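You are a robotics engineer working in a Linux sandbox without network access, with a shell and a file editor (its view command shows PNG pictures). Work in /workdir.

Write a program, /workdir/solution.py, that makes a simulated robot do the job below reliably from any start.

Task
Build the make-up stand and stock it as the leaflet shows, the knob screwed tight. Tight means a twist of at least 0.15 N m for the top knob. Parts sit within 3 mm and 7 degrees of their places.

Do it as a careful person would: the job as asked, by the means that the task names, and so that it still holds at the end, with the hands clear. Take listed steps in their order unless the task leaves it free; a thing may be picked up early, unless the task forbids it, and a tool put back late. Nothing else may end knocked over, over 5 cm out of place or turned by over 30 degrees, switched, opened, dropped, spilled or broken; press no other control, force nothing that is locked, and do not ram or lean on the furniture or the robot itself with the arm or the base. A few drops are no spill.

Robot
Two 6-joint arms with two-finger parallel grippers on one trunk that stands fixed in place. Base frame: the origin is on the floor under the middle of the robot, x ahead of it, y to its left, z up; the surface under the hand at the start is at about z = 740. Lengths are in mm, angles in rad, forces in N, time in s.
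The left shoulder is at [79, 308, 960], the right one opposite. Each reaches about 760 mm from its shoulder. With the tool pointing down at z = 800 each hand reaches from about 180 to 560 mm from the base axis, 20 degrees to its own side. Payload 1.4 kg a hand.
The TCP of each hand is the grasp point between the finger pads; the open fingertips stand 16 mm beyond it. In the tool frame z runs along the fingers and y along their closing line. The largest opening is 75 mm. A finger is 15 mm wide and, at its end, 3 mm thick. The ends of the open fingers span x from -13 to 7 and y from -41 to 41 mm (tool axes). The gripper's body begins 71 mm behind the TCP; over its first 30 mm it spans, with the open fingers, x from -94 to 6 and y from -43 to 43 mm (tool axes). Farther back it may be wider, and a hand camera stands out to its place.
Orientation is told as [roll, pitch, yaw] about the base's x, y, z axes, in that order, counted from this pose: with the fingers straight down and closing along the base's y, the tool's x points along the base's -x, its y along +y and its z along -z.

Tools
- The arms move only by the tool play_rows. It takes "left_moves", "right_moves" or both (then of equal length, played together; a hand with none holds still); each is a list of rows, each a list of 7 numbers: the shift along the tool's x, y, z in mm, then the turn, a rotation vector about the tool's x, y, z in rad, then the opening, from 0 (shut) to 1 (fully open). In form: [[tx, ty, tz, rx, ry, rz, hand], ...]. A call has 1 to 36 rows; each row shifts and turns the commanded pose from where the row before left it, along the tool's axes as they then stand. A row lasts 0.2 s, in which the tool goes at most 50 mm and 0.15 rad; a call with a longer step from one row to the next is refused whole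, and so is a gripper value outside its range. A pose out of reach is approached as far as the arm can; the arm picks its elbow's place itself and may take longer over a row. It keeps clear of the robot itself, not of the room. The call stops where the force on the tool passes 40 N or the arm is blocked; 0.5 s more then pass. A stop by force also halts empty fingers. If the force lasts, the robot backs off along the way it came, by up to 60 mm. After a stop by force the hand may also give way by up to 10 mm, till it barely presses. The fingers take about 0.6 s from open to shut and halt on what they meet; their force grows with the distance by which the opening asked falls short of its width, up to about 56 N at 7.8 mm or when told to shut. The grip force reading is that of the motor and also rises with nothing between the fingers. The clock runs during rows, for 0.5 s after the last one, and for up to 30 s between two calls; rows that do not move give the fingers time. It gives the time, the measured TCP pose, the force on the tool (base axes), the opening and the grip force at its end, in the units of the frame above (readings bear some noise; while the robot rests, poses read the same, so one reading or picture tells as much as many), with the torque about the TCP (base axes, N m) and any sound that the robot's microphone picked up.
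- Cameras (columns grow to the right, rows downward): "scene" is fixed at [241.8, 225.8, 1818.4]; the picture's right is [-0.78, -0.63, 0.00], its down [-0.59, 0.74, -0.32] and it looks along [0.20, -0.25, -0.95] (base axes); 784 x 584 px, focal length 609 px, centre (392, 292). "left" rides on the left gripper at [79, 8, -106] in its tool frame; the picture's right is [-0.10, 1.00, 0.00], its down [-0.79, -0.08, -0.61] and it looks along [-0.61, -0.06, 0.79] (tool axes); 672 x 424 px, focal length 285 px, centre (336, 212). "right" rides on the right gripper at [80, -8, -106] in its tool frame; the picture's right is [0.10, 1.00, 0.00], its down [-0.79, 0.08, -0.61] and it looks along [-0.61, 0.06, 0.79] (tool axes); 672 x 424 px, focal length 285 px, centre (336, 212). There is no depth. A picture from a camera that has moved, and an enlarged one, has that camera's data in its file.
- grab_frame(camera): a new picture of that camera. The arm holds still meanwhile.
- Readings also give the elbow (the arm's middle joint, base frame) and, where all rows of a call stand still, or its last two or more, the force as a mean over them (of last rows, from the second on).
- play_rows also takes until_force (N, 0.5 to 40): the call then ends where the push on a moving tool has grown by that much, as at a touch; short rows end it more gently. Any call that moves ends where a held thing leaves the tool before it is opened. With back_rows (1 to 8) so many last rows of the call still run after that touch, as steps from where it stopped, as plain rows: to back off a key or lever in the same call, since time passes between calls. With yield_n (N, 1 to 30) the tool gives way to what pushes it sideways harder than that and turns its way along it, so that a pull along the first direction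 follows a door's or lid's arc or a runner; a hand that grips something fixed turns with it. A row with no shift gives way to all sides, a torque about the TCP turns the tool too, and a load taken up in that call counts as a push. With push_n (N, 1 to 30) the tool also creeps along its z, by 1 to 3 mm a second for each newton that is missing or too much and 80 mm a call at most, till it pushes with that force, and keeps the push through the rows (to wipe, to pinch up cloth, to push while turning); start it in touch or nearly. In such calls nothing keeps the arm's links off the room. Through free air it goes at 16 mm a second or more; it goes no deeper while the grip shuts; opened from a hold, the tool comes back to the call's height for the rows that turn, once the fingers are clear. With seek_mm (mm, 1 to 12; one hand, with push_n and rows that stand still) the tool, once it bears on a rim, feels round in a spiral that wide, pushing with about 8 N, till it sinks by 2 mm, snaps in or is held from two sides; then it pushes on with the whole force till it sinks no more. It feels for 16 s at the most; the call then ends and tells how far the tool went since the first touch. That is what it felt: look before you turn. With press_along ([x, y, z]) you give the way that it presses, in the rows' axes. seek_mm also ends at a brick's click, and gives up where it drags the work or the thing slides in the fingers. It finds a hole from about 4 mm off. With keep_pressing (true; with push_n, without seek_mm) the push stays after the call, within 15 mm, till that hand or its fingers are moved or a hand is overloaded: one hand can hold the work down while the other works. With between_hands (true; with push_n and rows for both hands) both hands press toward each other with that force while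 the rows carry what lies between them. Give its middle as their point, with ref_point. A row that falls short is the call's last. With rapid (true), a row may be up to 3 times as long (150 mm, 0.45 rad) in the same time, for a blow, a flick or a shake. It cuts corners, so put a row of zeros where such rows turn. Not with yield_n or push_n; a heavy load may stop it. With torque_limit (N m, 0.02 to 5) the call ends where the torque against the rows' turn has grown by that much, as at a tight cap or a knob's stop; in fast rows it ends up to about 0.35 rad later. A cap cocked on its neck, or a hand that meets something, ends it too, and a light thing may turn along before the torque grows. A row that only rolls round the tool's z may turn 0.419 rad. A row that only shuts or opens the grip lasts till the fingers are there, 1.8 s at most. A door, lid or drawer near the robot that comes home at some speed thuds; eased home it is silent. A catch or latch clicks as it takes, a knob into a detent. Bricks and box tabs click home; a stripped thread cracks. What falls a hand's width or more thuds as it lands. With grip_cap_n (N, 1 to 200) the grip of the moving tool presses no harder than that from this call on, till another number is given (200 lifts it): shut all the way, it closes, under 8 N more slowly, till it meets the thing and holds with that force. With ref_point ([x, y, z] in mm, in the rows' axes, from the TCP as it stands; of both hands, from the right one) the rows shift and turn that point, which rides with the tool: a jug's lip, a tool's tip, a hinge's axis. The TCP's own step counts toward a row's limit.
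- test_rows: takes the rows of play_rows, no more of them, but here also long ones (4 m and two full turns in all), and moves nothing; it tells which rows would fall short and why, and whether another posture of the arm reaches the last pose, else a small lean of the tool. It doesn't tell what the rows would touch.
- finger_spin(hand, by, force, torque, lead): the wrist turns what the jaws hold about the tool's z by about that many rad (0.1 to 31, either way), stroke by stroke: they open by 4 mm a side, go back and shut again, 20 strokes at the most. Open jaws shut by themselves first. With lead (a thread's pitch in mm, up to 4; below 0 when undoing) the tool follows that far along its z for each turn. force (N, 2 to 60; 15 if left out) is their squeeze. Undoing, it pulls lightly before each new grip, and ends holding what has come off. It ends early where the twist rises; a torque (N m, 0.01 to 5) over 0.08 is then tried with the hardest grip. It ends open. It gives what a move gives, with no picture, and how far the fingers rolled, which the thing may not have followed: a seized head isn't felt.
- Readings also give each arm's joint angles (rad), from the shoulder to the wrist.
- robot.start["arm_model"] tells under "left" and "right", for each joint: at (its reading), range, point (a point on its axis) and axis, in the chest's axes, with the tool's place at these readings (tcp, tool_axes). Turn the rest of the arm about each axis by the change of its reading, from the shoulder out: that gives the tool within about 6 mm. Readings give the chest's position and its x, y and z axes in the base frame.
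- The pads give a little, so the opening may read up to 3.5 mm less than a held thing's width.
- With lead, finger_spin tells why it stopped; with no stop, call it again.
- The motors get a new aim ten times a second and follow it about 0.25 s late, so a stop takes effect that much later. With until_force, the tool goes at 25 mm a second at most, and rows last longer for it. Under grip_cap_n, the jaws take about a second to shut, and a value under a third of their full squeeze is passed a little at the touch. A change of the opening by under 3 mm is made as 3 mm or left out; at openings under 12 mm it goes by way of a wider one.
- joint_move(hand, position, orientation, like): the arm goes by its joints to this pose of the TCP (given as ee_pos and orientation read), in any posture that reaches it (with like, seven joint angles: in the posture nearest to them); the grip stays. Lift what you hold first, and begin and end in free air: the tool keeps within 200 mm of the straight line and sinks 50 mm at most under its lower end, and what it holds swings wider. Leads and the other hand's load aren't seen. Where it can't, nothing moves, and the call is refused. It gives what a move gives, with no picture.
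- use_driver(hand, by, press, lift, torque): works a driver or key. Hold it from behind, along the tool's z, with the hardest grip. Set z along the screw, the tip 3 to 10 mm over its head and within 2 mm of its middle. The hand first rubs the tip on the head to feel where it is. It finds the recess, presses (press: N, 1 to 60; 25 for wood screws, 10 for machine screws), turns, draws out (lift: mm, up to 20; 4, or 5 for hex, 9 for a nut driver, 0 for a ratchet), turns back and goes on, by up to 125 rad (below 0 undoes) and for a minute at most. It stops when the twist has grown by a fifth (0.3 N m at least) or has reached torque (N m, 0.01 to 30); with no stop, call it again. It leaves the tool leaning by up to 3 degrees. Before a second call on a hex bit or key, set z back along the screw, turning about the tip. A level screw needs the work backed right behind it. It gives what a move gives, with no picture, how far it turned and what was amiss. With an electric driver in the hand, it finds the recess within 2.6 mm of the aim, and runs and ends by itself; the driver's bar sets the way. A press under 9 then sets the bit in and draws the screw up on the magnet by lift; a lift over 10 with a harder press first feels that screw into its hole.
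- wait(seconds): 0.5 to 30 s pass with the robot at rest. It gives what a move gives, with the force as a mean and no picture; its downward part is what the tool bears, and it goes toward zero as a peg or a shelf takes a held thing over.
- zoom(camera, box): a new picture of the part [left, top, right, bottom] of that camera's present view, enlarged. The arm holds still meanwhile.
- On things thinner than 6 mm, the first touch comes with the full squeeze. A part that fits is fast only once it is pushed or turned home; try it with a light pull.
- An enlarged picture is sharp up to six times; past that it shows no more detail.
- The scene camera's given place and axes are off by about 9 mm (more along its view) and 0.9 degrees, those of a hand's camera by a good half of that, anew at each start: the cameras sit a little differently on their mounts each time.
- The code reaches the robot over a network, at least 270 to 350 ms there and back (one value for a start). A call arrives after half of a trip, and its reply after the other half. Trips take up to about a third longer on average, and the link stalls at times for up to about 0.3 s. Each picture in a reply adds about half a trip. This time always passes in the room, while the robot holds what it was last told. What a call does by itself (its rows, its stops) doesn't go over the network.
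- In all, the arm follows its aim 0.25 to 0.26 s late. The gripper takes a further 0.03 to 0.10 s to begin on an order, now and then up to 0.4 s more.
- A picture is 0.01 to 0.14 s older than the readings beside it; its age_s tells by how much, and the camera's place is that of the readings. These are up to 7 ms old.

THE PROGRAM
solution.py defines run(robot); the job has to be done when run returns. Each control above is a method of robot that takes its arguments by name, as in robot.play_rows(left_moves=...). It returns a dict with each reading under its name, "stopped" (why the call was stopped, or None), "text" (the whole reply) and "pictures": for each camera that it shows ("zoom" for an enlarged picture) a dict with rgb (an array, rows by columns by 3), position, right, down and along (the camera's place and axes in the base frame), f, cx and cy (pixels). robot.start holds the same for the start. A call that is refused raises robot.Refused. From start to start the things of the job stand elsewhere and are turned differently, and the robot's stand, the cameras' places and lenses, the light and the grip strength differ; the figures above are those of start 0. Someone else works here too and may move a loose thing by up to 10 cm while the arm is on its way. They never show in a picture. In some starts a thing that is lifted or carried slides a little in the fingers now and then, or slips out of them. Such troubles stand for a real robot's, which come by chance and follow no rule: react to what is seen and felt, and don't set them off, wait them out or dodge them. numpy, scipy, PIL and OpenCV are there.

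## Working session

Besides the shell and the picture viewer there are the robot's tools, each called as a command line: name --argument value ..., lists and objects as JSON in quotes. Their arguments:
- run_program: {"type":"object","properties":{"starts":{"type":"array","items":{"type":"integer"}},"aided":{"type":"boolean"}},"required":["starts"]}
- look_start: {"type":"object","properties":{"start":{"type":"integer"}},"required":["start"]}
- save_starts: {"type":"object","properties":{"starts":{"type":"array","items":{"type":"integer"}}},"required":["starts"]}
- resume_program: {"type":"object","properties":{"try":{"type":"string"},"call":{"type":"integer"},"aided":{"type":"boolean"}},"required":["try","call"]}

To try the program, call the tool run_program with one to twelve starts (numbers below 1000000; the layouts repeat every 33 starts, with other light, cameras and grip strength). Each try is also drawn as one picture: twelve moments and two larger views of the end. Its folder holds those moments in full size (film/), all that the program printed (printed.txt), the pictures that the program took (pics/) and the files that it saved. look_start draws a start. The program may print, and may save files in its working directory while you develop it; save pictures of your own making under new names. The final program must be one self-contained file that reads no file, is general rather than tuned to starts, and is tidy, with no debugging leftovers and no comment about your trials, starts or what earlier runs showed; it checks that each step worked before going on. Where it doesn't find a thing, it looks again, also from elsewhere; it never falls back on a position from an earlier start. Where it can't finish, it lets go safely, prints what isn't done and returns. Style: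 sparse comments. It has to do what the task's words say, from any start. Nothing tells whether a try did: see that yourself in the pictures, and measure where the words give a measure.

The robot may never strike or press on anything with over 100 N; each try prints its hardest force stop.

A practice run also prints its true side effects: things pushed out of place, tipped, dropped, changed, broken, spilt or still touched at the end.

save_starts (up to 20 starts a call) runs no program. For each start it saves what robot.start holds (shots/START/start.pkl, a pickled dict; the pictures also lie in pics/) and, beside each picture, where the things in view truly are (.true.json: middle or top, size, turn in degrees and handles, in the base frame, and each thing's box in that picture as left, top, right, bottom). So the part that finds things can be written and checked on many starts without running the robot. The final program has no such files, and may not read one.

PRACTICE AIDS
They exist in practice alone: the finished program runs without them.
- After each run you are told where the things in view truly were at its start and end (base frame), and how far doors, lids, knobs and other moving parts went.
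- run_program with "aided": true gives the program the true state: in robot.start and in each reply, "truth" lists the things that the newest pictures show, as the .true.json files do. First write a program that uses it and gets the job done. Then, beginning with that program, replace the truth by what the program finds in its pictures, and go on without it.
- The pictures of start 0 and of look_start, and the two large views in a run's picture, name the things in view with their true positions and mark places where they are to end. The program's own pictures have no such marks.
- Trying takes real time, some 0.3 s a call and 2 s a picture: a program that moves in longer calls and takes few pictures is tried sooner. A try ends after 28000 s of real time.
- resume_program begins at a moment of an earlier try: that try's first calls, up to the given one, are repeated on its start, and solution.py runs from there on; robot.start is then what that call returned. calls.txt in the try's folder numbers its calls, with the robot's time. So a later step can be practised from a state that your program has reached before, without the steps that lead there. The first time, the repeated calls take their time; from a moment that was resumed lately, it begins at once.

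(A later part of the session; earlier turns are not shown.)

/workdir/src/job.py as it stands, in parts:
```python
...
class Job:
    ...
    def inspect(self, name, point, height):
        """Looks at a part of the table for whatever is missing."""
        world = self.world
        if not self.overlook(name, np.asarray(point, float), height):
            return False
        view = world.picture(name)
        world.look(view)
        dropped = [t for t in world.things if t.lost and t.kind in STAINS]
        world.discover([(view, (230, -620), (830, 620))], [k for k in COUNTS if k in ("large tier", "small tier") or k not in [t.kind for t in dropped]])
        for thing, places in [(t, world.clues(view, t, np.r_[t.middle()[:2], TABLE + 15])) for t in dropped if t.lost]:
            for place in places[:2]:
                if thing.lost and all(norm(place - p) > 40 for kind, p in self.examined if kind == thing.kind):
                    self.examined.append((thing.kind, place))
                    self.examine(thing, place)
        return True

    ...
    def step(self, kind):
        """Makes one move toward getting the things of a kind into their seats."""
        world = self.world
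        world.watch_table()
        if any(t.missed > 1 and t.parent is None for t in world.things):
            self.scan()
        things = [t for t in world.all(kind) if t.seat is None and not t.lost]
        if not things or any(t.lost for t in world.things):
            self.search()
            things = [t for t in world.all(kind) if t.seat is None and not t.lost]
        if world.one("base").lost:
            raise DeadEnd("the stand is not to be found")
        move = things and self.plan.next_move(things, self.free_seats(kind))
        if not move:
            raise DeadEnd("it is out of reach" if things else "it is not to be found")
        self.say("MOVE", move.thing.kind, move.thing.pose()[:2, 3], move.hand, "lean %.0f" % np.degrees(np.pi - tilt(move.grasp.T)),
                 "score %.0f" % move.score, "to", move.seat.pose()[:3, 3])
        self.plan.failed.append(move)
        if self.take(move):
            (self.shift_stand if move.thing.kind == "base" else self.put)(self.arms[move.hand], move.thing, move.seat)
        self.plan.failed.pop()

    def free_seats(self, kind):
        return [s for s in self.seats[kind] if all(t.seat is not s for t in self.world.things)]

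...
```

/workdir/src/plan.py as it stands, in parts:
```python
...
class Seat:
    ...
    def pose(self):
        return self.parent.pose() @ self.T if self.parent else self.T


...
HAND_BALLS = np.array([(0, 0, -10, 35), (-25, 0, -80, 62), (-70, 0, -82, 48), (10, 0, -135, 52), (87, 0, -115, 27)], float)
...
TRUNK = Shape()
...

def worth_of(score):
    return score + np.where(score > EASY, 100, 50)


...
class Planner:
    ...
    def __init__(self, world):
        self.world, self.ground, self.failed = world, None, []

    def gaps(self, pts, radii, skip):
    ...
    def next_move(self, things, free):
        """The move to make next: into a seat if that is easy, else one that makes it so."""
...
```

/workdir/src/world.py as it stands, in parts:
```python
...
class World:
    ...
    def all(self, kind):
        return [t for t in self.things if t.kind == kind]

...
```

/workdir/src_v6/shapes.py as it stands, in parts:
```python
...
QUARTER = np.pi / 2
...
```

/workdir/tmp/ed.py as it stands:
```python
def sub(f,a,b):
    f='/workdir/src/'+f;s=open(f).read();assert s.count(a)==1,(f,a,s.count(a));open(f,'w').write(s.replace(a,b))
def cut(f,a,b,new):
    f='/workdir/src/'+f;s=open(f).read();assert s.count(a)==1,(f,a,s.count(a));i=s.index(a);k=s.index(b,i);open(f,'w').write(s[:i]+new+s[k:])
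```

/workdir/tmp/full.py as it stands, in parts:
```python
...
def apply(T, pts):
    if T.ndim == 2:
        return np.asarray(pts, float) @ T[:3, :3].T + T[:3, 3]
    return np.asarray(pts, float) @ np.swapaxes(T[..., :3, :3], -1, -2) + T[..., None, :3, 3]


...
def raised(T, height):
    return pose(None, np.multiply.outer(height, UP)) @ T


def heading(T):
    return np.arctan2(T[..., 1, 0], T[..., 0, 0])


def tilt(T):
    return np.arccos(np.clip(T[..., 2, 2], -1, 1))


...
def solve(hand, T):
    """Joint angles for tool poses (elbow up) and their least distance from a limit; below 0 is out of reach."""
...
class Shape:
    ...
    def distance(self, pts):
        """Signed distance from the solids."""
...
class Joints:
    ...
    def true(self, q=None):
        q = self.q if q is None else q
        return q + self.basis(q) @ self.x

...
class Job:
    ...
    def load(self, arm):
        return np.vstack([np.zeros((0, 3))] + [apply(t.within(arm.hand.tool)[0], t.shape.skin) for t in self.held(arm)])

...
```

```bash
cd /workdir; sed -n 281,540p src/world.py
```

```text
            return None
        if thing.kind == "panel" and abs(eye[1]) < 22 and abs(eye[0]) > 60 and abs(eye[2] - 38) > 45 and norm(middle) < 230:
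            corner, screens = np.sign(eye[::2] - (0, 38)), [(other, U, 1.5) for other, U, _ in screens]
            shape, (found, S) = edge_on(*corner), self.register_edge_on(view, thing, corner, T, S, screens)
        else:
            found = register(view, shape, T, S, screens)
        self.trace(view, thing, shape, T, S, found, screens)
        E, real = shape.outline(eye)
        share = found.count / max((~shape.hides(E[real, :3], eye, -shape.soft)).sum(), 1)
        x = offset(T, found.T)
        if found.count < 15 or share < 0.25 and found.count < 60 and (found.count < 25 or found.quality < 0.8 or norm(x[:3]) > 3.5):
            return None
        thing.sure = found.quality * (shape is thing.shape)
        if found.quality < least or surprise(x, S) > 30 or colour(view, shape, found.T, screens) < 0.3:
            thing.sure = min(thing.sure, 0.6)
            return False if share > 0.6 or found.count > 120 else None
        self.filter.learn(J, np.linalg.solve(S, x), np.linalg.solve(np.eye(6) + found.info @ S, found.info))
        return True

    def register_edge_on(self, view, thing, corner, T, S, screens):
        """A panel's top shows between the fingers. It easily slips in its plane, so a wider fit is tried as well."""
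        shape, top = edge_on(*corner), pose(None, (38 + 25 * corner[1]) * UP)
        if thing.parent is view.eye.parent:
            view = view.bared(apply(T @ top, CUBE * (44, 1.6, 0) + 13 * corner[1] * UP))
        wide = S + adjoint(top) * IN_PLANE ** 2 @ adjoint(top).T
        ends = fit(view, edge_on(*corner, True), T, T, wide, screens, (11 * view.f / norm(T @ top[:, 3]), 12, 6))
        found, other = register(view, shape, T, S, screens), fit(view, shape, ends.T, T, wide, screens)
        if (other.quality - 0.5) * other.count < (found.quality - 0.5) * found.count + 6:
            return found, S
        thing.loosen(IN_PLANE, top)
        return other, wide

    def trace(self, *args):
        pass

    def look(self, view, things=None):
        """Measures things in a picture, the large ones first; gives those that were seen."""
        results = {}
        for t in sorted(things or self.things, key=lambda t: (COUNTS.get(t.kind) != 1, -t.shape.bounds[0])):
            if not t.root().lost and t.kind != "leaflet":
                results[t] = self.follow_tier(view, t) if t.parent and "tier" in t.kind else self.measure(view, t)
        verdicts = [results[t] for t in self.tiers_on() if results.get(t) is not None]
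        if verdicts:
            results[self.one("base")] = any(verdicts)
        for t in [t for t, there in results.items() if there is False]:
            if t.parent and "tier" not in t.kind:
                results[t] = self.measure(view, t) or t.seat is None and self.refind(view, t)
            elif not t.parent and any(results.values()):
                results[t] = self.relocate(view, t)
        for t, there in results.items():
            t.missed = 0 if there else t.missed + (there is False)
        return [t for t, there in results.items() if there]

    def tiers_on(self):
        return [t for kind in ("large tier", "small tier") for t in self.all(kind) if t.seat]

    def follow_tier(self, view, tier):
        """A tier has so many edges that a wrong pose fits it fairly, so a clearly better one is sought first."""
        there = self.measure(view, tier, 0.62)
        if there is False:
            there = self.refind(view, tier, max(tier.sure + 0.15, 0.6))
        return there or self.measure(view, tier)

    def refind(self, view, thing, least=0.5):
        """Looks more widely for a thing that is held or belongs to another."""
        known = self.filter.P
        for scale in (1, 3):
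            self.filter.P = known.copy()
            if not isinstance(thing.parent, Thing):
                thing.loosen(scale * np.array([3, 1, 3, 0.03, 0.12, 0.03]), inv(thing.T))
            elif thing.seat:
                thing.root().loosen((12 * scale, 12 * scale, 0, 0, 0, 0.3))
            else:
                thing.loosen(scale * np.array([2, 2, 3, 0.07, 0.07, 0.03]))
            if self.measure(view, thing, least):
                return True
        self.filter.P = known
        return False

    def relocate(self, view, thing):
        patches = [(view, thing.pose()[:2, 3] - 130, thing.pose()[:2, 3] + 130)]
        if thing.kind == "base" and self.tiers_on():
            return self.find_stand(patches)
        found = [] if thing.astray() else self.candidates(patches, thing.kind, thing)
        return bool(found) and self.settle(view, thing, found[0][2])

    def find_stand(self, patches):
        """Once it carries a tier, the stand is known by that."""
        base, tier = self.one("base"), self.tiers_on()[-1]
        known = self.filter.P, base.T
        found = [(score, view, T) for view, low, high in patches
                 for score, T in scan(view, tier.shape.rough, view.eye.pose(), low, high, TABLE + tier.T[2, 3])[:3]]
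        for _, view, T in sorted(found, key=lambda f: -f[0])[:4]:
            self.filter.P = known[0].copy()
            base.reset(None, pose(rz(heading(known[1])), (*T[:2, 3], TABLE)), (5, 5, 0.3, 0.002, 0.002, 0.25))
            if self.measure(view, tier, 0.6):
                for t in self.things:
                    t.missed *= not t.rides(base)
                base.lost = False
                return True
        self.filter.P, base.T = known
        return False

    def turn_post(self, angle):
        """Takes the post to be turned by this much more than was thought."""
        base = self.one("base")
        base.T = base.T @ pose(rz(angle))
        for tier in self.tiers_on():
            tier.T = pose(rz(-angle)) @ tier.T

    def settle(self, view, thing, T, doubt=0.1):
        """Starts afresh with a thing that is seen at T (camera axes), its distance unsure by the share doubt."""
        thing.reset(view.eye, T, np.array([40, 40, 40, 1, 1, 5 if thing.kind == "base" else 1]) * doubt)
        way = T[:3, 3] @ T[:3, :3] * doubt
        self.filter.P[thing.at, thing.at][:3, :3] += np.outer(way, way)
        thing.attach(None)
        thing.lost = False
        if apply(thing.T, thing.shape.points)[:, 2].min() < TABLE + 5 or doubt > 0.05:
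            self.ground(thing)
        return self.measure(view, thing)

    def ground(self, thing):
        """A thing rests on the table; if it nearly stands or lies square on it, it quite does."""
        for _ in range(3):
            R = thing.T[:3, :3]
            k = np.abs(R[2]).argmax()
            up = R @ (R[2] * (np.eye(3)[k] if thing.shape.period or k == 2 else (1, 1, 0)))
            square = norm(up) > np.cos(8 * DEG) or thing.kind not in STAINS
            R = expm(np.cross(up / norm(up), UP) * square) @ R
            height = 0 if square and R[2, 2] > 0.9 else -(thing.shape.points @ R[2]).min()
            sigma = (1e4, 1e4, 0.2, 0.002, 0.002, 1e2) if square else (1e4, 1e4, 2, 1e2, 1e2, 1e2)
            thing.constrain(None, pose(R, (*thing.T[:2, 3], TABLE + height)), sigma)

    def candidates(self, patches, kind, skip=None):
        """Where pictures, each of a rectangle of the table, show a thing of this kind that is not yet known; best first."""
        shape, parts = self.figure(skip, patches[0][0]) if skip else (rack((0, 1, 2, 3)) if kind == "rack" else SHAPES[kind], [])
        found = []
        taken = [t.footprint() for t in self.things if t is not skip and not t.lost and t.parent is None and t.kind not in ("leaflet", "rack")]
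        for view, low, high in patches:
            camera, tried = view.eye.pose(), []
            for score, T in scan(view, shape.rough or shape, camera, low, high, TABLE, TURNS.get(kind, (0.0,))):
                if score < 0.2 or len(tried) > 3 + 2 * COUNTS[kind]:
                    break
                if all(norm(T[:2, 3] - p) > r for p, r in tried + taken):
                    tried.append((T[:2, 3], 14))
                    T = inv(camera) @ T
                    screens = self.screens(camera, T, shape.bounds[0], parts)
                    sigma = np.array([3, 3, 3, 0.015, 0.015, 0.33 if shape.period == QUARTER else 0.06])
                    f = register(view, shape, T, np.diag(sigma ** 2), screens)
                    quality, tint = f.quality * f.count / (f.count + 12), colour(view, shape, f.T, screens)
                    self.trace(view, kind, quality, tint, score, f.T)
                    if (quality > 0.44 and tint > 0.55) if COUNTS[kind] > 1 else (quality > 0.6 and tint > 0.45):
                        found.append((quality + score, view, f.T))
        best = []
        for score, view, T in sorted(found, key=lambda f: -f[0]):
            eye, place = view.eye.pose()[:3, 3], apply(view.eye.pose(), T[:3, 3])
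            place = (eye + (place - eye) * (TABLE - eye[2]) / (place[2] - eye[2]))[:2]
            if all(norm(place - p) > r + 0.6 * min(shape.bounds[0], 40) for p, r in taken):
                best.append((score, view, T))
                taken.append((place, shape.bounds[0]))
        return best

    def clues(self, view, thing, near):
        """Places on the table, nearest first, toward which a picture shows a lost thing's colour."""
        camera, tint, places = view.eye.pose(), STAINS[thing.kind][0], []
        if not tint:
            return [near]
        alike = (thing.kind, "leaflet") + ("rack", "base") * (tint == "gold")
        known = [apply(inv(camera) @ t.pose(), t.shape.points) for t in self.things if t.kind in alike and not t.lost]
        for middle, area in view.stains(tint, known):
            ray = camera[:3, :3] @ view.ray(middle)
            far = (camera[2, 3] - near[2]) / max(-ray[2], 0.01)
            place = camera[:3, 3] + far * ray
            if 240 < place[0] < 850 and abs(place[1]) < 650 and 100 < area * (far / view.f) ** 2 < 8 * thing.size() ** 2:
                places.append(place)
        return sorted(places, key=lambda p: norm(p - near))

    def guesses(self, view, thing, place):
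        """Poses in which a thing seen toward a place may lie, on the table or on something else."""
        camera, shape, R = view.eye.pose(), thing.shape, attitudes(thing.kind)
        (tint, height), eye = STAINS[thing.kind], camera[:3, 3]
        ray, under = (place - eye) / (eye[2] - place[2]), (shape.points @ R[:, 2].T).min(0) - height * R[:, 2, 2]
        tops = [(t, apply(t.pose(), t.shape.skin)[:, 2].max()) for t in self.things if not t.lost and 45 < t.size() < 100]
        levels = {round((z - TABLE) / 24) * 24 for t, z in tops
                  if z < eye[2] - 80 and norm((eye + ray * (eye[2] - z) - t.middle())[:2]) < t.size() + thing.size() / 2}
        reach, square, found = (0.45 * thing.size() if tint else 70) * view.f / (eye[2] - TABLE), np.abs(R[:, 2]).max(1) > 0.99, []
        for level in levels | {0}:
            poses = inv(camera) @ pose(R, eye + np.outer(eye[2] - TABLE - level + under, ray)) @ pose(None, -height * UP)
            for some in (poses[square], poses[~square]):
                found += search(view, shape.rough or shape, some, reach, (), max(2.0, reach / 11), 70)[:6]
        return [camera @ T for _, T in sorted(found, key=lambda f: -f[0])[:14]]

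    def agreement(self, thing, T, sights):
        """Fits a guess to several pictures in turn, each with its camera; gives a score and the pose."""
        shape, total = thing.shape, 0.0
        A = adjoint(pose(None, UP * shape.bounds[1] / 2))
        S = A * np.square([5, 5, 5, 0.1, 0.1, 0.33 if shape.period == QUARTER else 0.1]) @ A.T
        for view, camera in sights:
            U, S = inv(camera) @ T, S + A * np.square([0.8, 0.8, 0.8, 0.008, 0.008, 0.008]) @ A.T
            screens = self.screens(camera, U, thing.size(), [thing])
            f = register(view, shape, U, S, screens)
            total += f.quality * f.count / (f.count + 12) + 0.3 * (colour(view, shape, f.T, screens) - 1) - 0.005 * surprise(offset(U, f.T), S)
            T, S = camera @ f.T, np.linalg.inv(np.linalg.inv(S) + f.info)
        pts = apply(T, shape.points)
        low = pts[:, 2].min() - TABLE
        beside = min(t.shape.distance(apply(inv(t.pose()), pts)).min() for t in self.things if not t.lost)
        unsupported = max(abs(min(low, beside)) - 3, 0) / 80 + 0.08 * (beside > 6 and np.abs(T[2, :3]).max() < 0.97)
        return total / len(sights) - unsupported, T

    def lose(self, thing):
        thing.attach(None)
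        thing.seat, thing.lost, thing.missed = None, True, 0

    def missing(self):
        return [kind for kind, count in COUNTS.items() if sum(not t.lost for t in self.all(kind)) < count]

    def discover(self, patches, kinds=COUNTS):
        """Searches pictures for whatever is missing and stands on the table."""
        for kind in (k for k in self.missing() if k in kinds and k != "panel"):
            if kind == "base" and self.tiers_on():
                self.find_stand(patches)
                continue
            for _, view, T in self.candidates(patches, kind):
                if kind not in self.missing():
                    break
                lost = [t for t in self.all(kind) if t.lost]
                thing = lost[0] if lost else Thing(self.filter, kind, None, T, np.zeros(6))
                if not lost:
                    self.things.append(thing)
                    if kind == "rack":
                        self.things += [Thing(self.filter, "panel", thing, slot, RACKED) for slot in RACK_SLOTS]
                self.settle(view, thing, T)

    def watch_table(self):
        """Checks with the fixed camera that the loose things are still where they were."""
        loose = [t for t in self.things if t.parent is None and not t.lost and t.kind != "leaflet"]
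        self.look(self.picture("scene", np.vstack([t.middle() + CUBE * (t.size() + 30) for t in loose])), loose + self.tiers_on())

    def scan_table(self):
        """Goes over the table with the fixed camera, strip by strip."""
        if "leaflet" in self.missing():
            self.discover([(self.picture("scene"), (540, -350), (850, 350))], ["leaflet"])
        patches = []
        for y in (-450, -150, 150, 450):
            view = self.picture("scene", (530, y, TABLE + 40) + CUBE * (290, 200, 40))
            self.look(view)
            patches.append((view, (230, y - 170), (830, y + 170)))
        for thing in self.things:
            if thing.missed > 1 and thing.parent is None:
                self.lose(thing)
        self.discover(patches)
```

```bash
cd /workdir; cat > tmp/w7.py <<'E'
import json,glob
import numpy as np
rows=[]
for d in sorted(glob.glob('/workdir/shots/*'),key=lambda s:int(s.split('/')[-1])):
    f=glob.glob(d+'/pics/*scene*.true.json')
    if not f: continue
    t=json.load(open(f[0]))
    L=t if isinstance(t,list) else t.get('things',t)
    if not rows: print(str(L)[:400])
    for th in L:
        p=th.get('middle') or th.get('top')
        rows.append((int(d.split('/')[-1]),th['name'],p[0],p[1]))
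rows.sort(key=lambda r:r[2])
for r in rows[:14]: print(r)
rows.sort(key=lambda r:-abs(r[3]))
for r in rows[:8]: print(r)
rows.sort(key=lambda r:-r[2])
for r in [r for r in rows if 'leaf' not in r[1]][:8]: print(r)
E
python tmp/w7.py; grep -n "MOVE\|TROUBLE" runs/036_start13/log.txt | cut -c1-150; cat runs/036_start13/printed.txt | head -30 | cut -c1-200
```

```text
[{'name': 'large tier', 'centre': [543.0, 198.0, 750.0], 'size': [176.0, 176.0, 20.0], 'yaw': 12.0, 'tilt': 0, 'foot_top_z': [740.0, 760.0], 'box': [218, 326, 319, 426]}, {'name': 'small tier', 'centre': [520.0, -185.0, 753.0], 'size': [146.0, 146.0, 26.0], 'yaw': -90.0, 'tilt': 0, 'foot_top_z': [740.0, 766.0], 'box': [376, 199, 451, 268]}, {'name': 'divider panel', 'centre': [490.0, 382.0, 786.0]
23:## c21 t56 MOVE large tier [419.7 259.1] left lean 15 score 36 to [385.4  50.2 754. ]
86:## c64 t121 MOVE panel [331.9 413.6] left lean 15 score 31 to [332.9  52.5 758.1]
143:## c104 t189 MOVE panel [442.7 415.9] left lean 22 score 31 to [378.1 102.3 758. ]
186:## c133 t241 MOVE panel [403.7 415.5] left lean 15 score 33 to [377.9   6.1 758.3]
238:## c169 t303 MOVE panel [365.4 415.1] left lean 15 score 33 to [426.2  54.6 758.1]
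285:## c201 t352 MOVE jar [ 223.  -112.4] right lean 42 score 29 to [337.2  15.7 758.3]
315:## c222 t392 MOVE jar [347.1 504.9] left lean 0 score 32 to [417.1  14.9 758.1]
353:## c248 t440 MOVE jar [515.   80.1] left lean 42 score 32 to [339.5  95.3 758.1]
382:## c267 t472 TROUBLE it is out of reach
391:## c274 t479 TROUBLE it is out of reach
398:## c279 t479 TROUBLE it is out of reach
ile "solution.py", line 4, in body
    j.build();j.finish()
    ~~~~~~~^^
  File "/workdir/src/job.py", line 666, in build
    raise Trouble(f"{kind}: {trouble}")
arm.Trouble: jar: it is out of reach

missing [] seated 8 real 891 283 127Traceback (most recent call last):
  File "/workdir/tmp/w7.py", line 12, in <module>
    rows.append((int(d.split('/')[-1]),th['name'],p[0],p[1]))
                                                  ~^^^
TypeError: 'NoneType' object is not subscriptable
```

```bash
cd /workdir; sed -i "s/th.get('middle') or th.get('top')/th.get('centre') or th.get('middle') or th.get('top')/" tmp/w7.py; python tmp/w7.py | tail -30; python - <<'E'
import json,glob
f=glob.glob('/workdir/shots/13/pics/*scene*.true.json')[0]
for t in json.load(open(f)): print(t['name'],t.get('centre'))
E
sed -n 1,24p runs/036_start13/log.txt | cut -c1-200
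```

```text
(13, 'night cream jar', 230.0, 442.0)
(13, 'nail varnish bottle', 233.0, -336.0)
(13, 'night cream jar', 234.0, -114.0)
(16, 'night cream jar', 256.0, 299.0)
(13, 'nail varnish bottle', 265.0, -169.0)
(8, 'nail varnish bottle', 270.0, -229.0)
(16, 'navy lipstick', 277.0, -74.0)
(6, 'nail varnish bottle', 286.0, -201.0)
(8, 'night cream jar', 286.0, 344.0)
(6, 'night cream jar', 289.0, 189.0)
(8, 'night cream jar', 292.0, -112.0)
(6, 'navy lipstick', 298.0, -253.0)
(11, 'night cream jar', 299.0, -77.0)
(16, 'nail varnish bottle', 300.0, -124.0)
(15, 'night cream jar', 495.0, 560.0)
(10, 'night cream jar', 479.0, 541.0)
(18, 'divider panel', 584.0, 517.0)
(11, 'nail varnish bottle', 511.0, -512.0)
(18, 'divider panel', 547.0, 511.0)
(5, 'night cream jar', 660.0, 506.0)
(18, 'divider panel', 509.0, 505.0)
(13, 'night cream jar', 365.0, 499.0)
(4, 'navy lipstick', 749.0, -256.0)
(12, 'night cream jar', 720.0, 414.0)
(12, 'nail varnish bottle', 718.0, -160.0)
(1, 'nail varnish bottle', 715.0, -188.0)
(5, 'night cream jar', 709.0, 241.0)
(7, 'nail varnish bottle', 701.0, -189.0)
(19, 'night cream jar', 692.0, 414.0)
(18, 'nail varnish bottle', 680.0, 62.0)
  c1 t2 join l n0 [288.2 415.1 959.8] F [-0.2  0.2 -1. ] tz 0.01 gap 75.0 0.0  
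  c2 t5 play l n14 [ 79.4 530.4 989.8] F [ 0.1 -0.8 -1.3] tz -0.08 gap 75.0 0.0  
  c3 t6 join r n0 [ 322.  -229.2  963.4] F [ 0.1 -0.4  0.9] tz 0.0 gap 75.0 0.1  
  c4 t9 play r n9 [ 224.1 -463.2  989.6] F [ 1.9 -1.8  0.2] tz -0.06 gap 75.0 0.1  
  p1 scene f760 ?lea:0.76/1.0/0.50 ?lea:0.44/1.0/0.36 ?lea:0.47/1.0/0.35 ?lea:0.71/1.0/0.35 ?lea:0.49/1.0/0.34 lea:0.99/90/s13/d24.1
  p2 scene f1910 ?lip:0.78/1.0/0.68 ?lip:0.78/1.0/0.51 ?lip:0.45/0.4/0.38 ?lip:0.44/0.3/0.34 lip:0.88/96/s0/d1.8 ?var:0.73/0.9/0.59 var:0.84/86/s0/d0.9 ?kno:0.77/1.0/0.67 kno:0.96/48/s0/d0.6
  p3 scene f1734 ?sma:0.98/1.0/0.57 sma:1.00/522/s8/d12.7 ?lip:0.78/1.0/0.68 ?lip:0.77/1.0/0.67 ?lip:0.77/1.0/0.66 ?lip:0.77/1.0/0.66 ?lip:0.45/0.4/0.38 ?lip:0.45/0.4/0.37 lip:0.88/96/s0/d1.7 lip:0.86
  p4 scene f1558 ?lar:0.91/1.0/0.50 lar:0.93/620/s24/d21.3 ?bas:0.81/1.0/0.48 bas:0.86/249/s2/d4.4 ?var:0.73/0.9/0.62 var:0.83/86/s0/d0.5 ?jar:0.71/1.0/0.48 jar:0.78/97/s0/d2.0
  p5 scene f1414 ?lar:0.91/1.0/0.49 ?rac:0.95/1.0/0.57 ?rac:0.71/1.0/0.42 ?rac:0.68/1.0/0.41 ?rac:0.45/1.0/0.28 ?rac:0.44/1.0/0.26 rac:0.99/297/s5/d4.5 ?jar:0.64/1.0/0.45 ?jar:0.63/1.0/0.44 jar:0.72/9
  c10 t39 play r n12 [ 278.5 -188.4  977.4] F [4.3 2.7 2.3] tz 0.04 gap 11.7 0.0  
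  p6 right f285 lar:0.65/572/s2/d14.6 rac:0.93/299/s2/d2.5 sma:0.99/518/s5/d4.7 bas:0.85/248/s1/d1.5 kno:0.96/48/s4/d2.9 pan:0.94/49/s0/d0.5 pan:0.92/49/s0/d0.4 pan:0.98/49/s0/d0.5 pan:1.00/50/s0/d0.2
  c12 t43 play r n8 [357.3  23.  925.5] F [-5.6 -5.3 -1.7] tz 0.01 gap 11.7 0.0  
  p7 right f285 lar:0.75/497/s3/d6.2 rac:0.92/322/s2/d1.2 bas:0.83/244/s1/d1.3 pan:0.98/49/s0/d0.1 pan:0.98/50/s0/d0.3 pan:0.94/50/s0/d0.2 pan:1.00/52/s0/d0.3 jar:0.83/95/s2/d1.3 jar:0.84/95/s1/d1.1 j
  p8 right f498 bas:0.80/246/s1/d0.2
  c15 t49 play r n17 [ 232.9 -462.5  990.3] F [ 3.  -3.5  0.9] tz 0.02 gap 11.7 0.0  
  c16 t53 play l n15 [314.9 257.5 961.6] F [ 0.7 -0.1  1. ] tz 0.01 gap 11.7 0.0  
  p9 left f285 lar:0.89/582/s4/d12.6 rac:0.97/236/s1/d0.6 sma:0.99/443/s1/d1.1 bas:0.85/248/s1/d0.4 pan:1.00/42/s0/d0.6 pan:0.91/43/s0/d0.4 pan:0.98/46/s0/d0.1 pan:0.98/50/s0/d0.4 jar:0.84/96/s0/d0.6 
  c18 t56 play l n7 [311.1 100.5 939.4] F [ 1.8 -2.2  1.8] tz 0.08 gap 11.7 0.0  
  p10 left f285 lar:0.95/206/s23/d10.6 sma:0.98/509/s7/d3.6 bas:0.87/244/s1/d0.8 kno:0.93/44/s0/d0.4 jar:0.85/95/s1/d0.8 jar:0.87/95/s0/d0.6 var:0.88/86/s1/d0.8 var:0.81/88/s0/d0.4 var:0.88/56/s1/d0.8
  p11 left f510 bas:0.80/247/s1/d0.4
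CHECKPOINT 20 real 138
  p12 scene f941 lar:0.85/620/s1/d1.7 rac:0.98/297/s1/d1.9 bas:0.81/113/s1/d1.3 kno:0.98/48/s0/d0.6 jar:0.76/97/s0/d1.0 jar:0.70/96/s0/d0.6 jar:0.74/95/s0/d0.8 var:0.86/86/s0/d1.4 var:0.84/87/s0/d1.2 
## c21 t56 MOVE large tier [419.7 259.1] left lean 15 score 36 to [385.4  50.2 754. ]
  c22 t62 play l n10 [433.4 162.9 822.6] F [-0.4  0.4  2. ] tz -0.09 gap 15.6 0.1  Traceback (most recent call last):
  File "<stdin>", line 3, in <module>
TypeError: string indices must be integers, not 'str'
```

```bash
cd /workdir; cp -r src src_v7; grep -n "trunk_room\|reach(" src/*.py | cut -c1-170; cat tmp/ed.py; cat tmp/build.py; cat src/rig.py; cat solution.py
```

```text
src/plan.py:131:def trunk_room(pts, radii):
src/plan.py:135:def reach(name, stations):
src/plan.py:139:    free = trunk_room(apply(stations[[0, -2]], HAND_BALLS[:, :3]), HAND_BALLS[:, 3]).min(0) > 4
src/plan.py:183:                       trunk_room(pts[:, 9:], radii[9:]), trunk_room(apply(frames[-1], HAND_BALLS[:, :3]), HAND_BALLS[:, 3])], 0)
src/plan.py:190:        q, score = reach(name, stations) if name else (None, np.zeros(len(T)))
src/plan.py:290:                    ease = reach(name, np.array([T, raised(T, seat.mouth + HOVER + 12)]))[1].max(1) + score.max()
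src/plan.py:303:            rated = [(score + reach(name, raised(steps @ T, 15)[::-1, None])[1][0], name, grasp, T) for name, grasp, T, score in handles]
def sub(f,a,b):
    f='/workdir/src/'+f;s=open(f).read();assert s.count(a)==1,(f,a,s.count(a));open(f,'w').write(s.replace(a,b))
def cut(f,a,b,new):
    f='/workdir/src/'+f;s=open(f).read();assert s.count(a)==1,(f,a,s.count(a));i=s.index(a);k=s.index(b,i);open(f,'w').write(s[:i]+new+s[k:])
"""Joins src/*.py into one self-contained file."""
import ast,re,sys
SRC='/workdir/src/'
out=sys.argv[1] if len(sys.argv)>1 else '/workdir/solution.py'
HEAD='''"""Builds the make-up stand, screws its knob tight and stocks it."""
from collections import Counter, namedtuple
from contextlib import suppress
from copy import copy
from functools import cached_property, lru_cache
from itertools import islice, permutations

import cv2
import numpy as np
from scipy.spatial.transform import Rotation as Rot
'''
TITLES={'kin':'Poses and the arms\' kinematics','vis':'Fitting shapes to pictures','shapes':'The things and the gripper',
        'world':'Keeping track of everything','plan':'Grasps and ways','arm':'Moving an arm','job':'The job'}
TAIL='''def run(robot):
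    job = Job(robot)
    try:
        job.build()
    except Exception as trouble:
        print("Gave up:", trouble)
        job.free_hands()
    job.finish()
'''
DEBUG=('say','mark','trace')
def strip(text):
    tree=ast.parse(text);lines=text.split('\n');drop=set()
    for n in ast.walk(tree):
        kill=False
        if isinstance(n,(ast.Import,ast.ImportFrom)): kill=True
        if isinstance(n,ast.FunctionDef) and n.name in DEBUG:
            kill=True;drop.add(n.end_lineno)
        if isinstance(n,ast.Expr) and isinstance(n.value,ast.Call) and isinstance(n.value.func,ast.Attribute) and n.value.func.attr in DEBUG: kill=True
        if kill: drop|=set(range(n.lineno-1,n.end_lineno))
    return '\n'.join(l for i,l in enumerate(lines) if i not in drop).strip('\n')
parts=[HEAD.rstrip('\n')]
for m,t in TITLES.items():
    parts.append('# ---- '+t+' ----\n\n'+strip(open(SRC+m+'.py').read()))
parts.append(TAIL)
text='\n\n\n'.join(parts)
tree=ast.parse(text)
open(out,'w').write(text)
names=[n.name for n in ast.walk(tree) if isinstance(n,(ast.FunctionDef,ast.ClassDef))]+[t.id for n in tree.body if isinstance(n,ast.Assign) for t in n.targets if isinstance(t,ast.Name)]
for n in sorted(set(names)):
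    if not n.startswith('__') and n!='run' and len(re.findall(r'\b'+n+r'\b',text))<2: print('unused',n)
top=[n.name for n in tree.body if isinstance(n,(ast.FunctionDef,ast.ClassDef))]+[t.id for n in tree.body if isinstance(n,ast.Assign) for t in n.targets if isinstance(t,ast.Name)]
print('dups',[n for n in set(top) if top.count(n)>1])
L=text.split('\n');print(len(L),'lines; long:',[i+1 for i,l in enumerate(L) if len(l)>135])
"""Development only: logging around the job."""
import pickle,os,time,traceback
import job as J
from job import *
from draw import overlay
np.set_printoptions(precision=1,suppress=True,linewidth=200)
NM={'jar':'night cream jar','varnish':'nail varnish bottle','lipstick':'navy lipstick','panel':'divider panel'}
F=[None];ST={'calls':0,'pics':0,'t':0,'truth':[]}
def log(*a):
    if F[0] is None: F[0]=open('log.txt','w')
    print(*a,file=F[0],flush=True)
class Proxy:
    def __init__(s,robot): s.r=robot;s.start=robot.start;s.Refused=robot.Refused
    def __getstate__(s): return {}
    def __getattr__(s,name):
        if name.startswith('__'): raise AttributeError(name)
        def call(**kw):
            ST['calls']+=1
            try: r=getattr(s.r,name)(**kw)
            except s.Refused as e: log('REFUSED',name,str(e)[:300]);raise
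            ST['t']=r.get('time_s',ST['t'])
            if r.get('truth'): ST['truth']=r['truth']
            if name in('grab_frame','zoom'):
                ST['pics']+=1;ST['pic']=list(r['pictures'].values())[0]
            else:
                h=kw.get('hand') or('left' if 'left_moves' in kw else 'right');o={k:np.round(v,2) for k,v in kw.items() if not k.endswith('moves') and name!='joint_move' and k!='hand'}
                log(f"  c{ST['calls']} t{r['time_s']:.0f} {name[:4]} {h[0]} n{len(kw.get(h+'_moves',()))}",np.array(r[h+'_ee_pos']),'F',np.array(r[h+'_ft_force']),'tz',r[h+'_ft_torque'][2],'gap',r[h+'_finger_gap'],r[h+'_finger_force'],o or '',r['stopped'] or '',*[l for l in r['text'].split('\n') if not l.startswith(('left joints allow','right joints allow','time_s','left_','right_','chest','truth','stopped','stops so far'))])
            return r
        return call
class TWorld(World):
    def view(s,camera,pic):
        v=super().view(camera,pic);v.items=[];v.notes=[];v.n=ST['pics'];v.cam=camera
        os.makedirs('snap',exist_ok=True);keep=s.lenses
        s.lenses={k:type('L',(),{})and None for k in keep}
        pickle.dump((s,camera,{k:x for k,x in pic.items()},v.white,v.grey),open(f'snap/{v.n:03d}.pkl','wb'));s.lenses=keep
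        return v
    def trace(s,view,thing,*a):
        if isinstance(thing,str):
            q,tint,score,T=a
            if q>.42 and tint>.3: view.notes.append(f"?{thing[:3]}:{q:.2f}/{tint:.1f}/{score:.2f}")
            return
        shape,T,S,f,screens=a
        if f.count>=15:
            view.items.append((shape,f.T,screens));d=(view.eye.pose()[:3,:3]@(f.T-T)[:3,3])
            view.notes.append(f"{thing.kind[:3]}{'*' if isinstance(thing.parent,Frame) and not isinstance(thing.parent,Thing) else ''}:{f.quality:.2f}/{f.count}/s{surprise(offset(T,f.T),S):.0f}/d{norm(d):.1f}")
    def flush(s,view):
        if view.notes:
            log(f'  p{view.n}',view.cam,f'f{view.f:.0f}',' '.join(view.notes));view.notes=[]
        im=overlay(view,view.items);im[view.mask>0]=im[view.mask>0]//4*3;os.makedirs('ov',exist_ok=True);cv2.imwrite(f'ov/{view.n:03d}.jpg',im)
    def look(s,view,things=None):
        r=super().look(view,things);s.flush(view);return r
    def discover(s,patches,*a):
        super().discover(patches,*a)
        for v,_,_ in patches: s.flush(v)
J.World=TWorld
def truth_of(thing):
    tr=ST['truth'];tr=tr['things'] if isinstance(tr,dict) else tr
    c=[x for x in tr if x['name']==NM.get(thing.kind,thing.kind)]
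    return min(c,key=lambda x:norm(np.array(x['centre'])-thing.middle())) if c else None
class TJob(Job):
    def say(s,*w):
        log('##',f"c{ST['calls']} t{ST['t']:.0f}",*w)
        if w[0]=='TROUBLE' and not isinstance(w[1],Trouble): log('BUG',traceback.format_exc());print('BUG',w[1])
    def mark(s):
        os.makedirs('ck',exist_ok=True);pickle.dump((s,dict(ST,pic=None)),open(f"ck/{ST['calls']}.pkl",'wb'));log('CHECKPOINT',ST['calls'],'real %.0f'%(time.time()-T0[0]))
T0=[time.time()]
def start(robot,body,resume=None):
    T0[0]=time.time();p=Proxy(robot)
    if resume:
        j,st=pickle.load(open('/workdir/runs/%s/ck/%d.pkl'%resume,'rb'));ST.update(st);j.world.robot=p
        for a in j.arms.values(): a.robot=p
        for t in j.world.things: t.shape=SHAPES[t.kind];t.missed=getattr(t,'missed',0);t.sure=0.
        for k,v in j.seats.items():
            for s in v: s.tipped=k=='panel';s.rest=np.eye(4)
        j.examined=[]
    else: j=TJob(p)
    try: body(j)
    except Exception: log(traceback.format_exc());print(traceback.format_exc()[-200:])
    for h in j.world.hands.values(): log(h.name,np.degrees(h.joints.x[:9]),h.tool.parent.T[:3,3])
    pickle.dump([(t.kind,t.pose()) for t in j.world.things],open('lay.pkl','wb'))
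    print('missing',j.world.missing(),'seated',sum(t.seat is not None for t in j.world.things),'real %.0f'%(time.time()-T0[0]),ST['calls'],ST['pics'])
import sys;sys.path.insert(0,'/workdir/src')
from rig import *
def body(j):
    j.build();j.finish()
def run(robot): start(robot,body)
```

```bash
cd /workdir; cat > tmp/e1.py <<'E'
from ed import *
cut('plan.py','def trunk_room(pts, radii):','def worth_of','')
sub('plan.py','''        self.world, self.ground, self.failed = world, None, []
''','''        self.world, self.ground, self.failed, self.daring = world, None, [], 0

    def trunk_room(self, pts, radii):
        """The trunk is drawn generously; with daring, that many mm are taken off it."""
        near = np.minimum(TRUNK.distance(pts.reshape(-1, 3)).reshape(pts.shape[:-1]), 700 - np.abs(pts[..., 1]))
        return (near - radii).min(-1) + self.daring

    def reach(self, name, stations):
        """Scores rows of poses by how easily the arm takes all of them."""
        q, margin = solve(name, stations)
        margin, twist = margin.min(0), (q[0, ..., 4] - QUARTER) ** 2 + 0.6 * q[0, ..., 5] ** 2
        free = self.trunk_room(apply(stations[[0, -2]], HAND_BALLS[:, :3]), HAND_BALLS[:, 3]).min(0) > 4
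        return q, np.where(free & (margin > 0.025), 20 - 0.3 / np.maximum(margin, 0.025) - twist, -np.inf)
''')
sub('plan.py','''                       trunk_room(pts[:, 9:], radii[9:]), trunk_room(apply(frames[-1], HAND_BALLS[:, :3]), HAND_BALLS[:, 3])], 0)''',
'''                       self.trunk_room(pts[:, 9:], radii[9:]),
                       self.trunk_room(apply(frames[-1], HAND_BALLS[:, :3]), HAND_BALLS[:, 3])], 0)''')
sub('plan.py','q, score = reach(name','q, score = self.reach(name')
sub('plan.py','ease = reach(name','ease = self.reach(name')
sub('plan.py','''            rated = [(score + reach(name, raised(steps @ T, 15)[::-1, None])[1][0], name, grasp, T) for name, grasp, T, score in handles]''',
'''            rated = [(score + self.reach(name, raised(steps @ T, 15)[::-1, None])[1][0], name, grasp, T)
                     for name, grasp, T, score in handles]''')
sub('job.py','''        move = things and self.plan.next_move(things, self.free_seats(kind))
        if not move:
''','''        for self.plan.daring in (0, 10, 20):
            move = things and self.plan.next_move(things, self.free_seats(kind))
            if move:
                break
        else:
''')
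sub('world.py','(230, y - 170)','(210, y - 170)')
sub('world.py','240 < place[0] < 850','200 < place[0] < 850')
sub('job.py','(view, (230, -620), (830, 620))','(view, (210, -620), (830, 620))')
E
PYTHONPATH=/workdir/tmp python tmp/e1.py; cat > tmp/w6.py <<'E'
from i2 import *
import glob,time
n=sorted(int(f.split('/')[-1][:-4]) for f in glob.glob('/workdir/runs/036_start13/ck/*'))[-1]
j,_=pickle.load(open(f'/workdir/runs/036_start13/ck/{n}.pkl','rb'))
t=[t for t in j.world.all('jar') if not t.seat][0];print(t.pose()[:3,3],t.lost)
for dx in (0,18):
  t.T[0,3]+=dx
  for d in (0,10,20):
    j.plan.daring=d;t0=time.time()
    m=j.plan.next_move([t],j.free_seats('jar'))
    print(dx,d,m and (m.thing.kind,m.hand,round(m.score),np.degrees(np.pi-tilt(m.grasp.T)),m.seat.pose()[:3,3],np.degrees(heading(m.pick))),'%.1f'%(time.time()-t0))
for t in j.world.things: print(t.kind,t.pose()[:3,3])
E
cd tmp; OMP_NUM_THREADS=1 python w6.py; python - <<'E'
import json,glob
f=glob.glob('/workdir/shots/13/pics/*scene*.true.json')[0]
t=json.load(open(f))
print(t.keys())
for t in t['things']: print(t['name'],t.get('centre'))
E
```

```text
[212.2 445.5 740. ] False
0 0 None 0.0
0 10 ('jar', 'left', 30, np.float64(0.0), array([418.3,  93.3, 758. ]), np.float64(-83.0955295421176)) 0.1
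0 20 ('jar', 'left', 31, np.float64(0.0), array([418.3,  93.3, 758. ]), np.float64(-95.0955294562959)) 0.2
18 0 ('jar', 'left', 31, np.float64(0.0), array([418.3,  93.3, 758. ]), np.float64(-95.0955294562959)) 0.2
18 10 ('jar', 'left', 31, np.float64(0.0), array([418.3,  93.3, 758. ]), np.float64(-107.09552933090187)) 0.2
18 20 ('jar', 'left', 31, np.float64(0.0), array([418.3,  93.3, 758. ]), np.float64(-107.09552933090187)) 0.2
leaflet [620.2  42.7 740. ]
large tier [378.1  54.3 754.1]
rack [384.  415.8 739.9]
panel [379.2 103.3 758.2]
panel [377.3   5.9 758.4]
panel [426.8  53.5 758.2]
panel [329.9  54.8 758.6]
small tier [ 380.1 -146.8  740. ]
base [378.   54.1 740.2]
lipstick [ 385.1 -322.3  740. ]
lipstick [ 513.9 -286.4  740. ]
lipstick [ 506.  -193.9  740. ]
lipstick [512.3 -64.9 739.9]
varnish [ 233.8 -258.7  740. ]
varnish [483.8  19.3 740. ]
varnish [ 225.5 -335.2  740. ]
varnish [ 255.  -166.8  740. ]
jar [338.5  15.1 758.6]
jar [339.7  94.4 758.3]
jar [230.2 445.5 740. ]
jar [417.5  14.5 758.2]
knob [ 427.5 -370.   740. ]
dict_keys(['time_s', 'things'])
large tier [425.0, 258.0, 750.0]
small tier [390.0, -151.0, 753.0]
divider panel [343.0, 410.0, 786.0]
night cream jar [230.0, 442.0, 759.0]
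nail varnish bottle [495.0, 13.0, 774.0]
navy lipstick [514.0, -200.0, 776.0]
divider panel [381.0, 410.0, 786.0]
night cream jar [365.0, 499.0, 759.0]
nail varnish bottle [233.0, -336.0, 774.0]
navy lipstick [522.0, -71.0, 776.0]
divider panel [419.0, 410.0, 786.0]
night cream jar [234.0, -114.0, 759.0]
nail varnish bottle [265.0, -169.0, 774.0]
navy lipstick [521.0, -292.0, 776.0]
divider panel [457.0, 410.0, 786.0]
night cream jar [527.0, 73.0, 759.0]
```

```bash
cd /workdir; cat > tmp/e1.py <<'E'
from ed import *
sub('job.py','''        for self.plan.daring in (0, 10, 20):
            move = things''','''        for daring in (0, 10, 20):
            self.plan.daring = daring
            move = things''')
E
PYTHONPATH=/workdir/tmp python tmp/e1.py; python tmp/build.py tmp/final.py; awk 'length>132 {print FILENAME":"FNR": "$0}' src/{kin,vis,shapes,world,plan,arm,job}.py | grep -v "\.say("
```

```text
dups []
2541 lines; long: [218, 580, 1219, 1282, 1371, 1672, 1698, 1708, 1761, 1824, 2067, 2204, 2235]
src/vis.py:68:         view.mask = cv2.fillConvexPoly(self.mask.copy(), cv2.convexHull(np.clip(self.project(pts), -9000, 9000).round().astype(np.int32)), 0)
src/vis.py:430:             score = (strength(view, E, n, uv, min(round(0.6 * pitch * view.f / far, 0), 3.0)) * clear).sum(0) / (0.7 * clear.sum(0) + 0.3 * len(E))
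src/world.py:418:         taken = [t.footprint() for t in self.things if t is not skip and not t.lost and t.parent is None and t.kind not in ("leaflet", "rack")]
src/world.py:482:             total += f.quality * f.count / (f.count + 12) + 0.3 * (colour(view, shape, f.T, screens) - 1) - 0.005 * surprise(offset(U, f.T), S)
src/plan.py:38:     return [leaning(at, width, spare, [lean], yaw, short=max(16 + (4.6 * abs(np.cos(lean * DEG)) - depth) / abs(np.sin(lean * DEG)), 0))[0]
src/plan.py:44:     ends = [backed(pose(np.array([[0, 0, 1], [s, 0, 0], [0, s, 0]]), length / 2 * UP), max(20.6 - 1.41 * depth, 0)) for s in (-1, 1)]
src/plan.py:339:                 found += [Seat(None, pose(rz(np.arctan2(out[k, 1], out[k, 0]) + a * QUARTER), spots[k]), 0, rest=rest) for a in range(4)]
src/plan.py:365:             return move.score + 20 if move else max((takes[0][1] for (_, k), takes in options.items() if k in seatable), default=-np.inf)
src/plan.py:375:         seatable = [k for k, g in enumerate(grasps(thing.kind)) if any(self.places(thing, None, g, s)[1].max() > -np.inf for s in free)]
src/plan.py:428:                 line = np.vstack([bends[0]] + [np.linspace(a, b, int(np.ceil(norm(b - a) / 12)) + 1)[1:] for a, b in zip(bends, bends[1:])])
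src/arm.py:50:                 self.world.note(self.robot.joint_move(hand=self.name, position=T[:3, 3].tolist(), orientation=[roll, pitch, yaw], like=like))
src/job.py:195:         self.world.look(self.world.picture(self.arm.name, apply(self.tier.pose(), CUBE * (70, 70, 30) + 30 * UP)), [self.tier, self.knob])
src/job.py:340:         world.discover([(view, (210, -620), (830, 620))], [k for k in COUNTS if k in ("large tier", "small tier") or k not in [t.kind for t in dropped]])
src/job.py:373:         if not (norm(x[k, :2]) < (8 if "tier" in thing.kind else 4) and abs(x[k, 2]) < 2.5 and norm(x[k, 3:5]) < 0.1 and abs(x[k, 5]) < 0.15):
src/job.py:403:                 if self.inspect(name, known[0].middle() if known else (520, y, TABLE), height) and kind == "base" and world.all(kind):
src/job.py:678:         print("Not done: " + ", ".join(self.undone()) if self.undone() else "The stand is built and stocked, and its knob is tight.")
```

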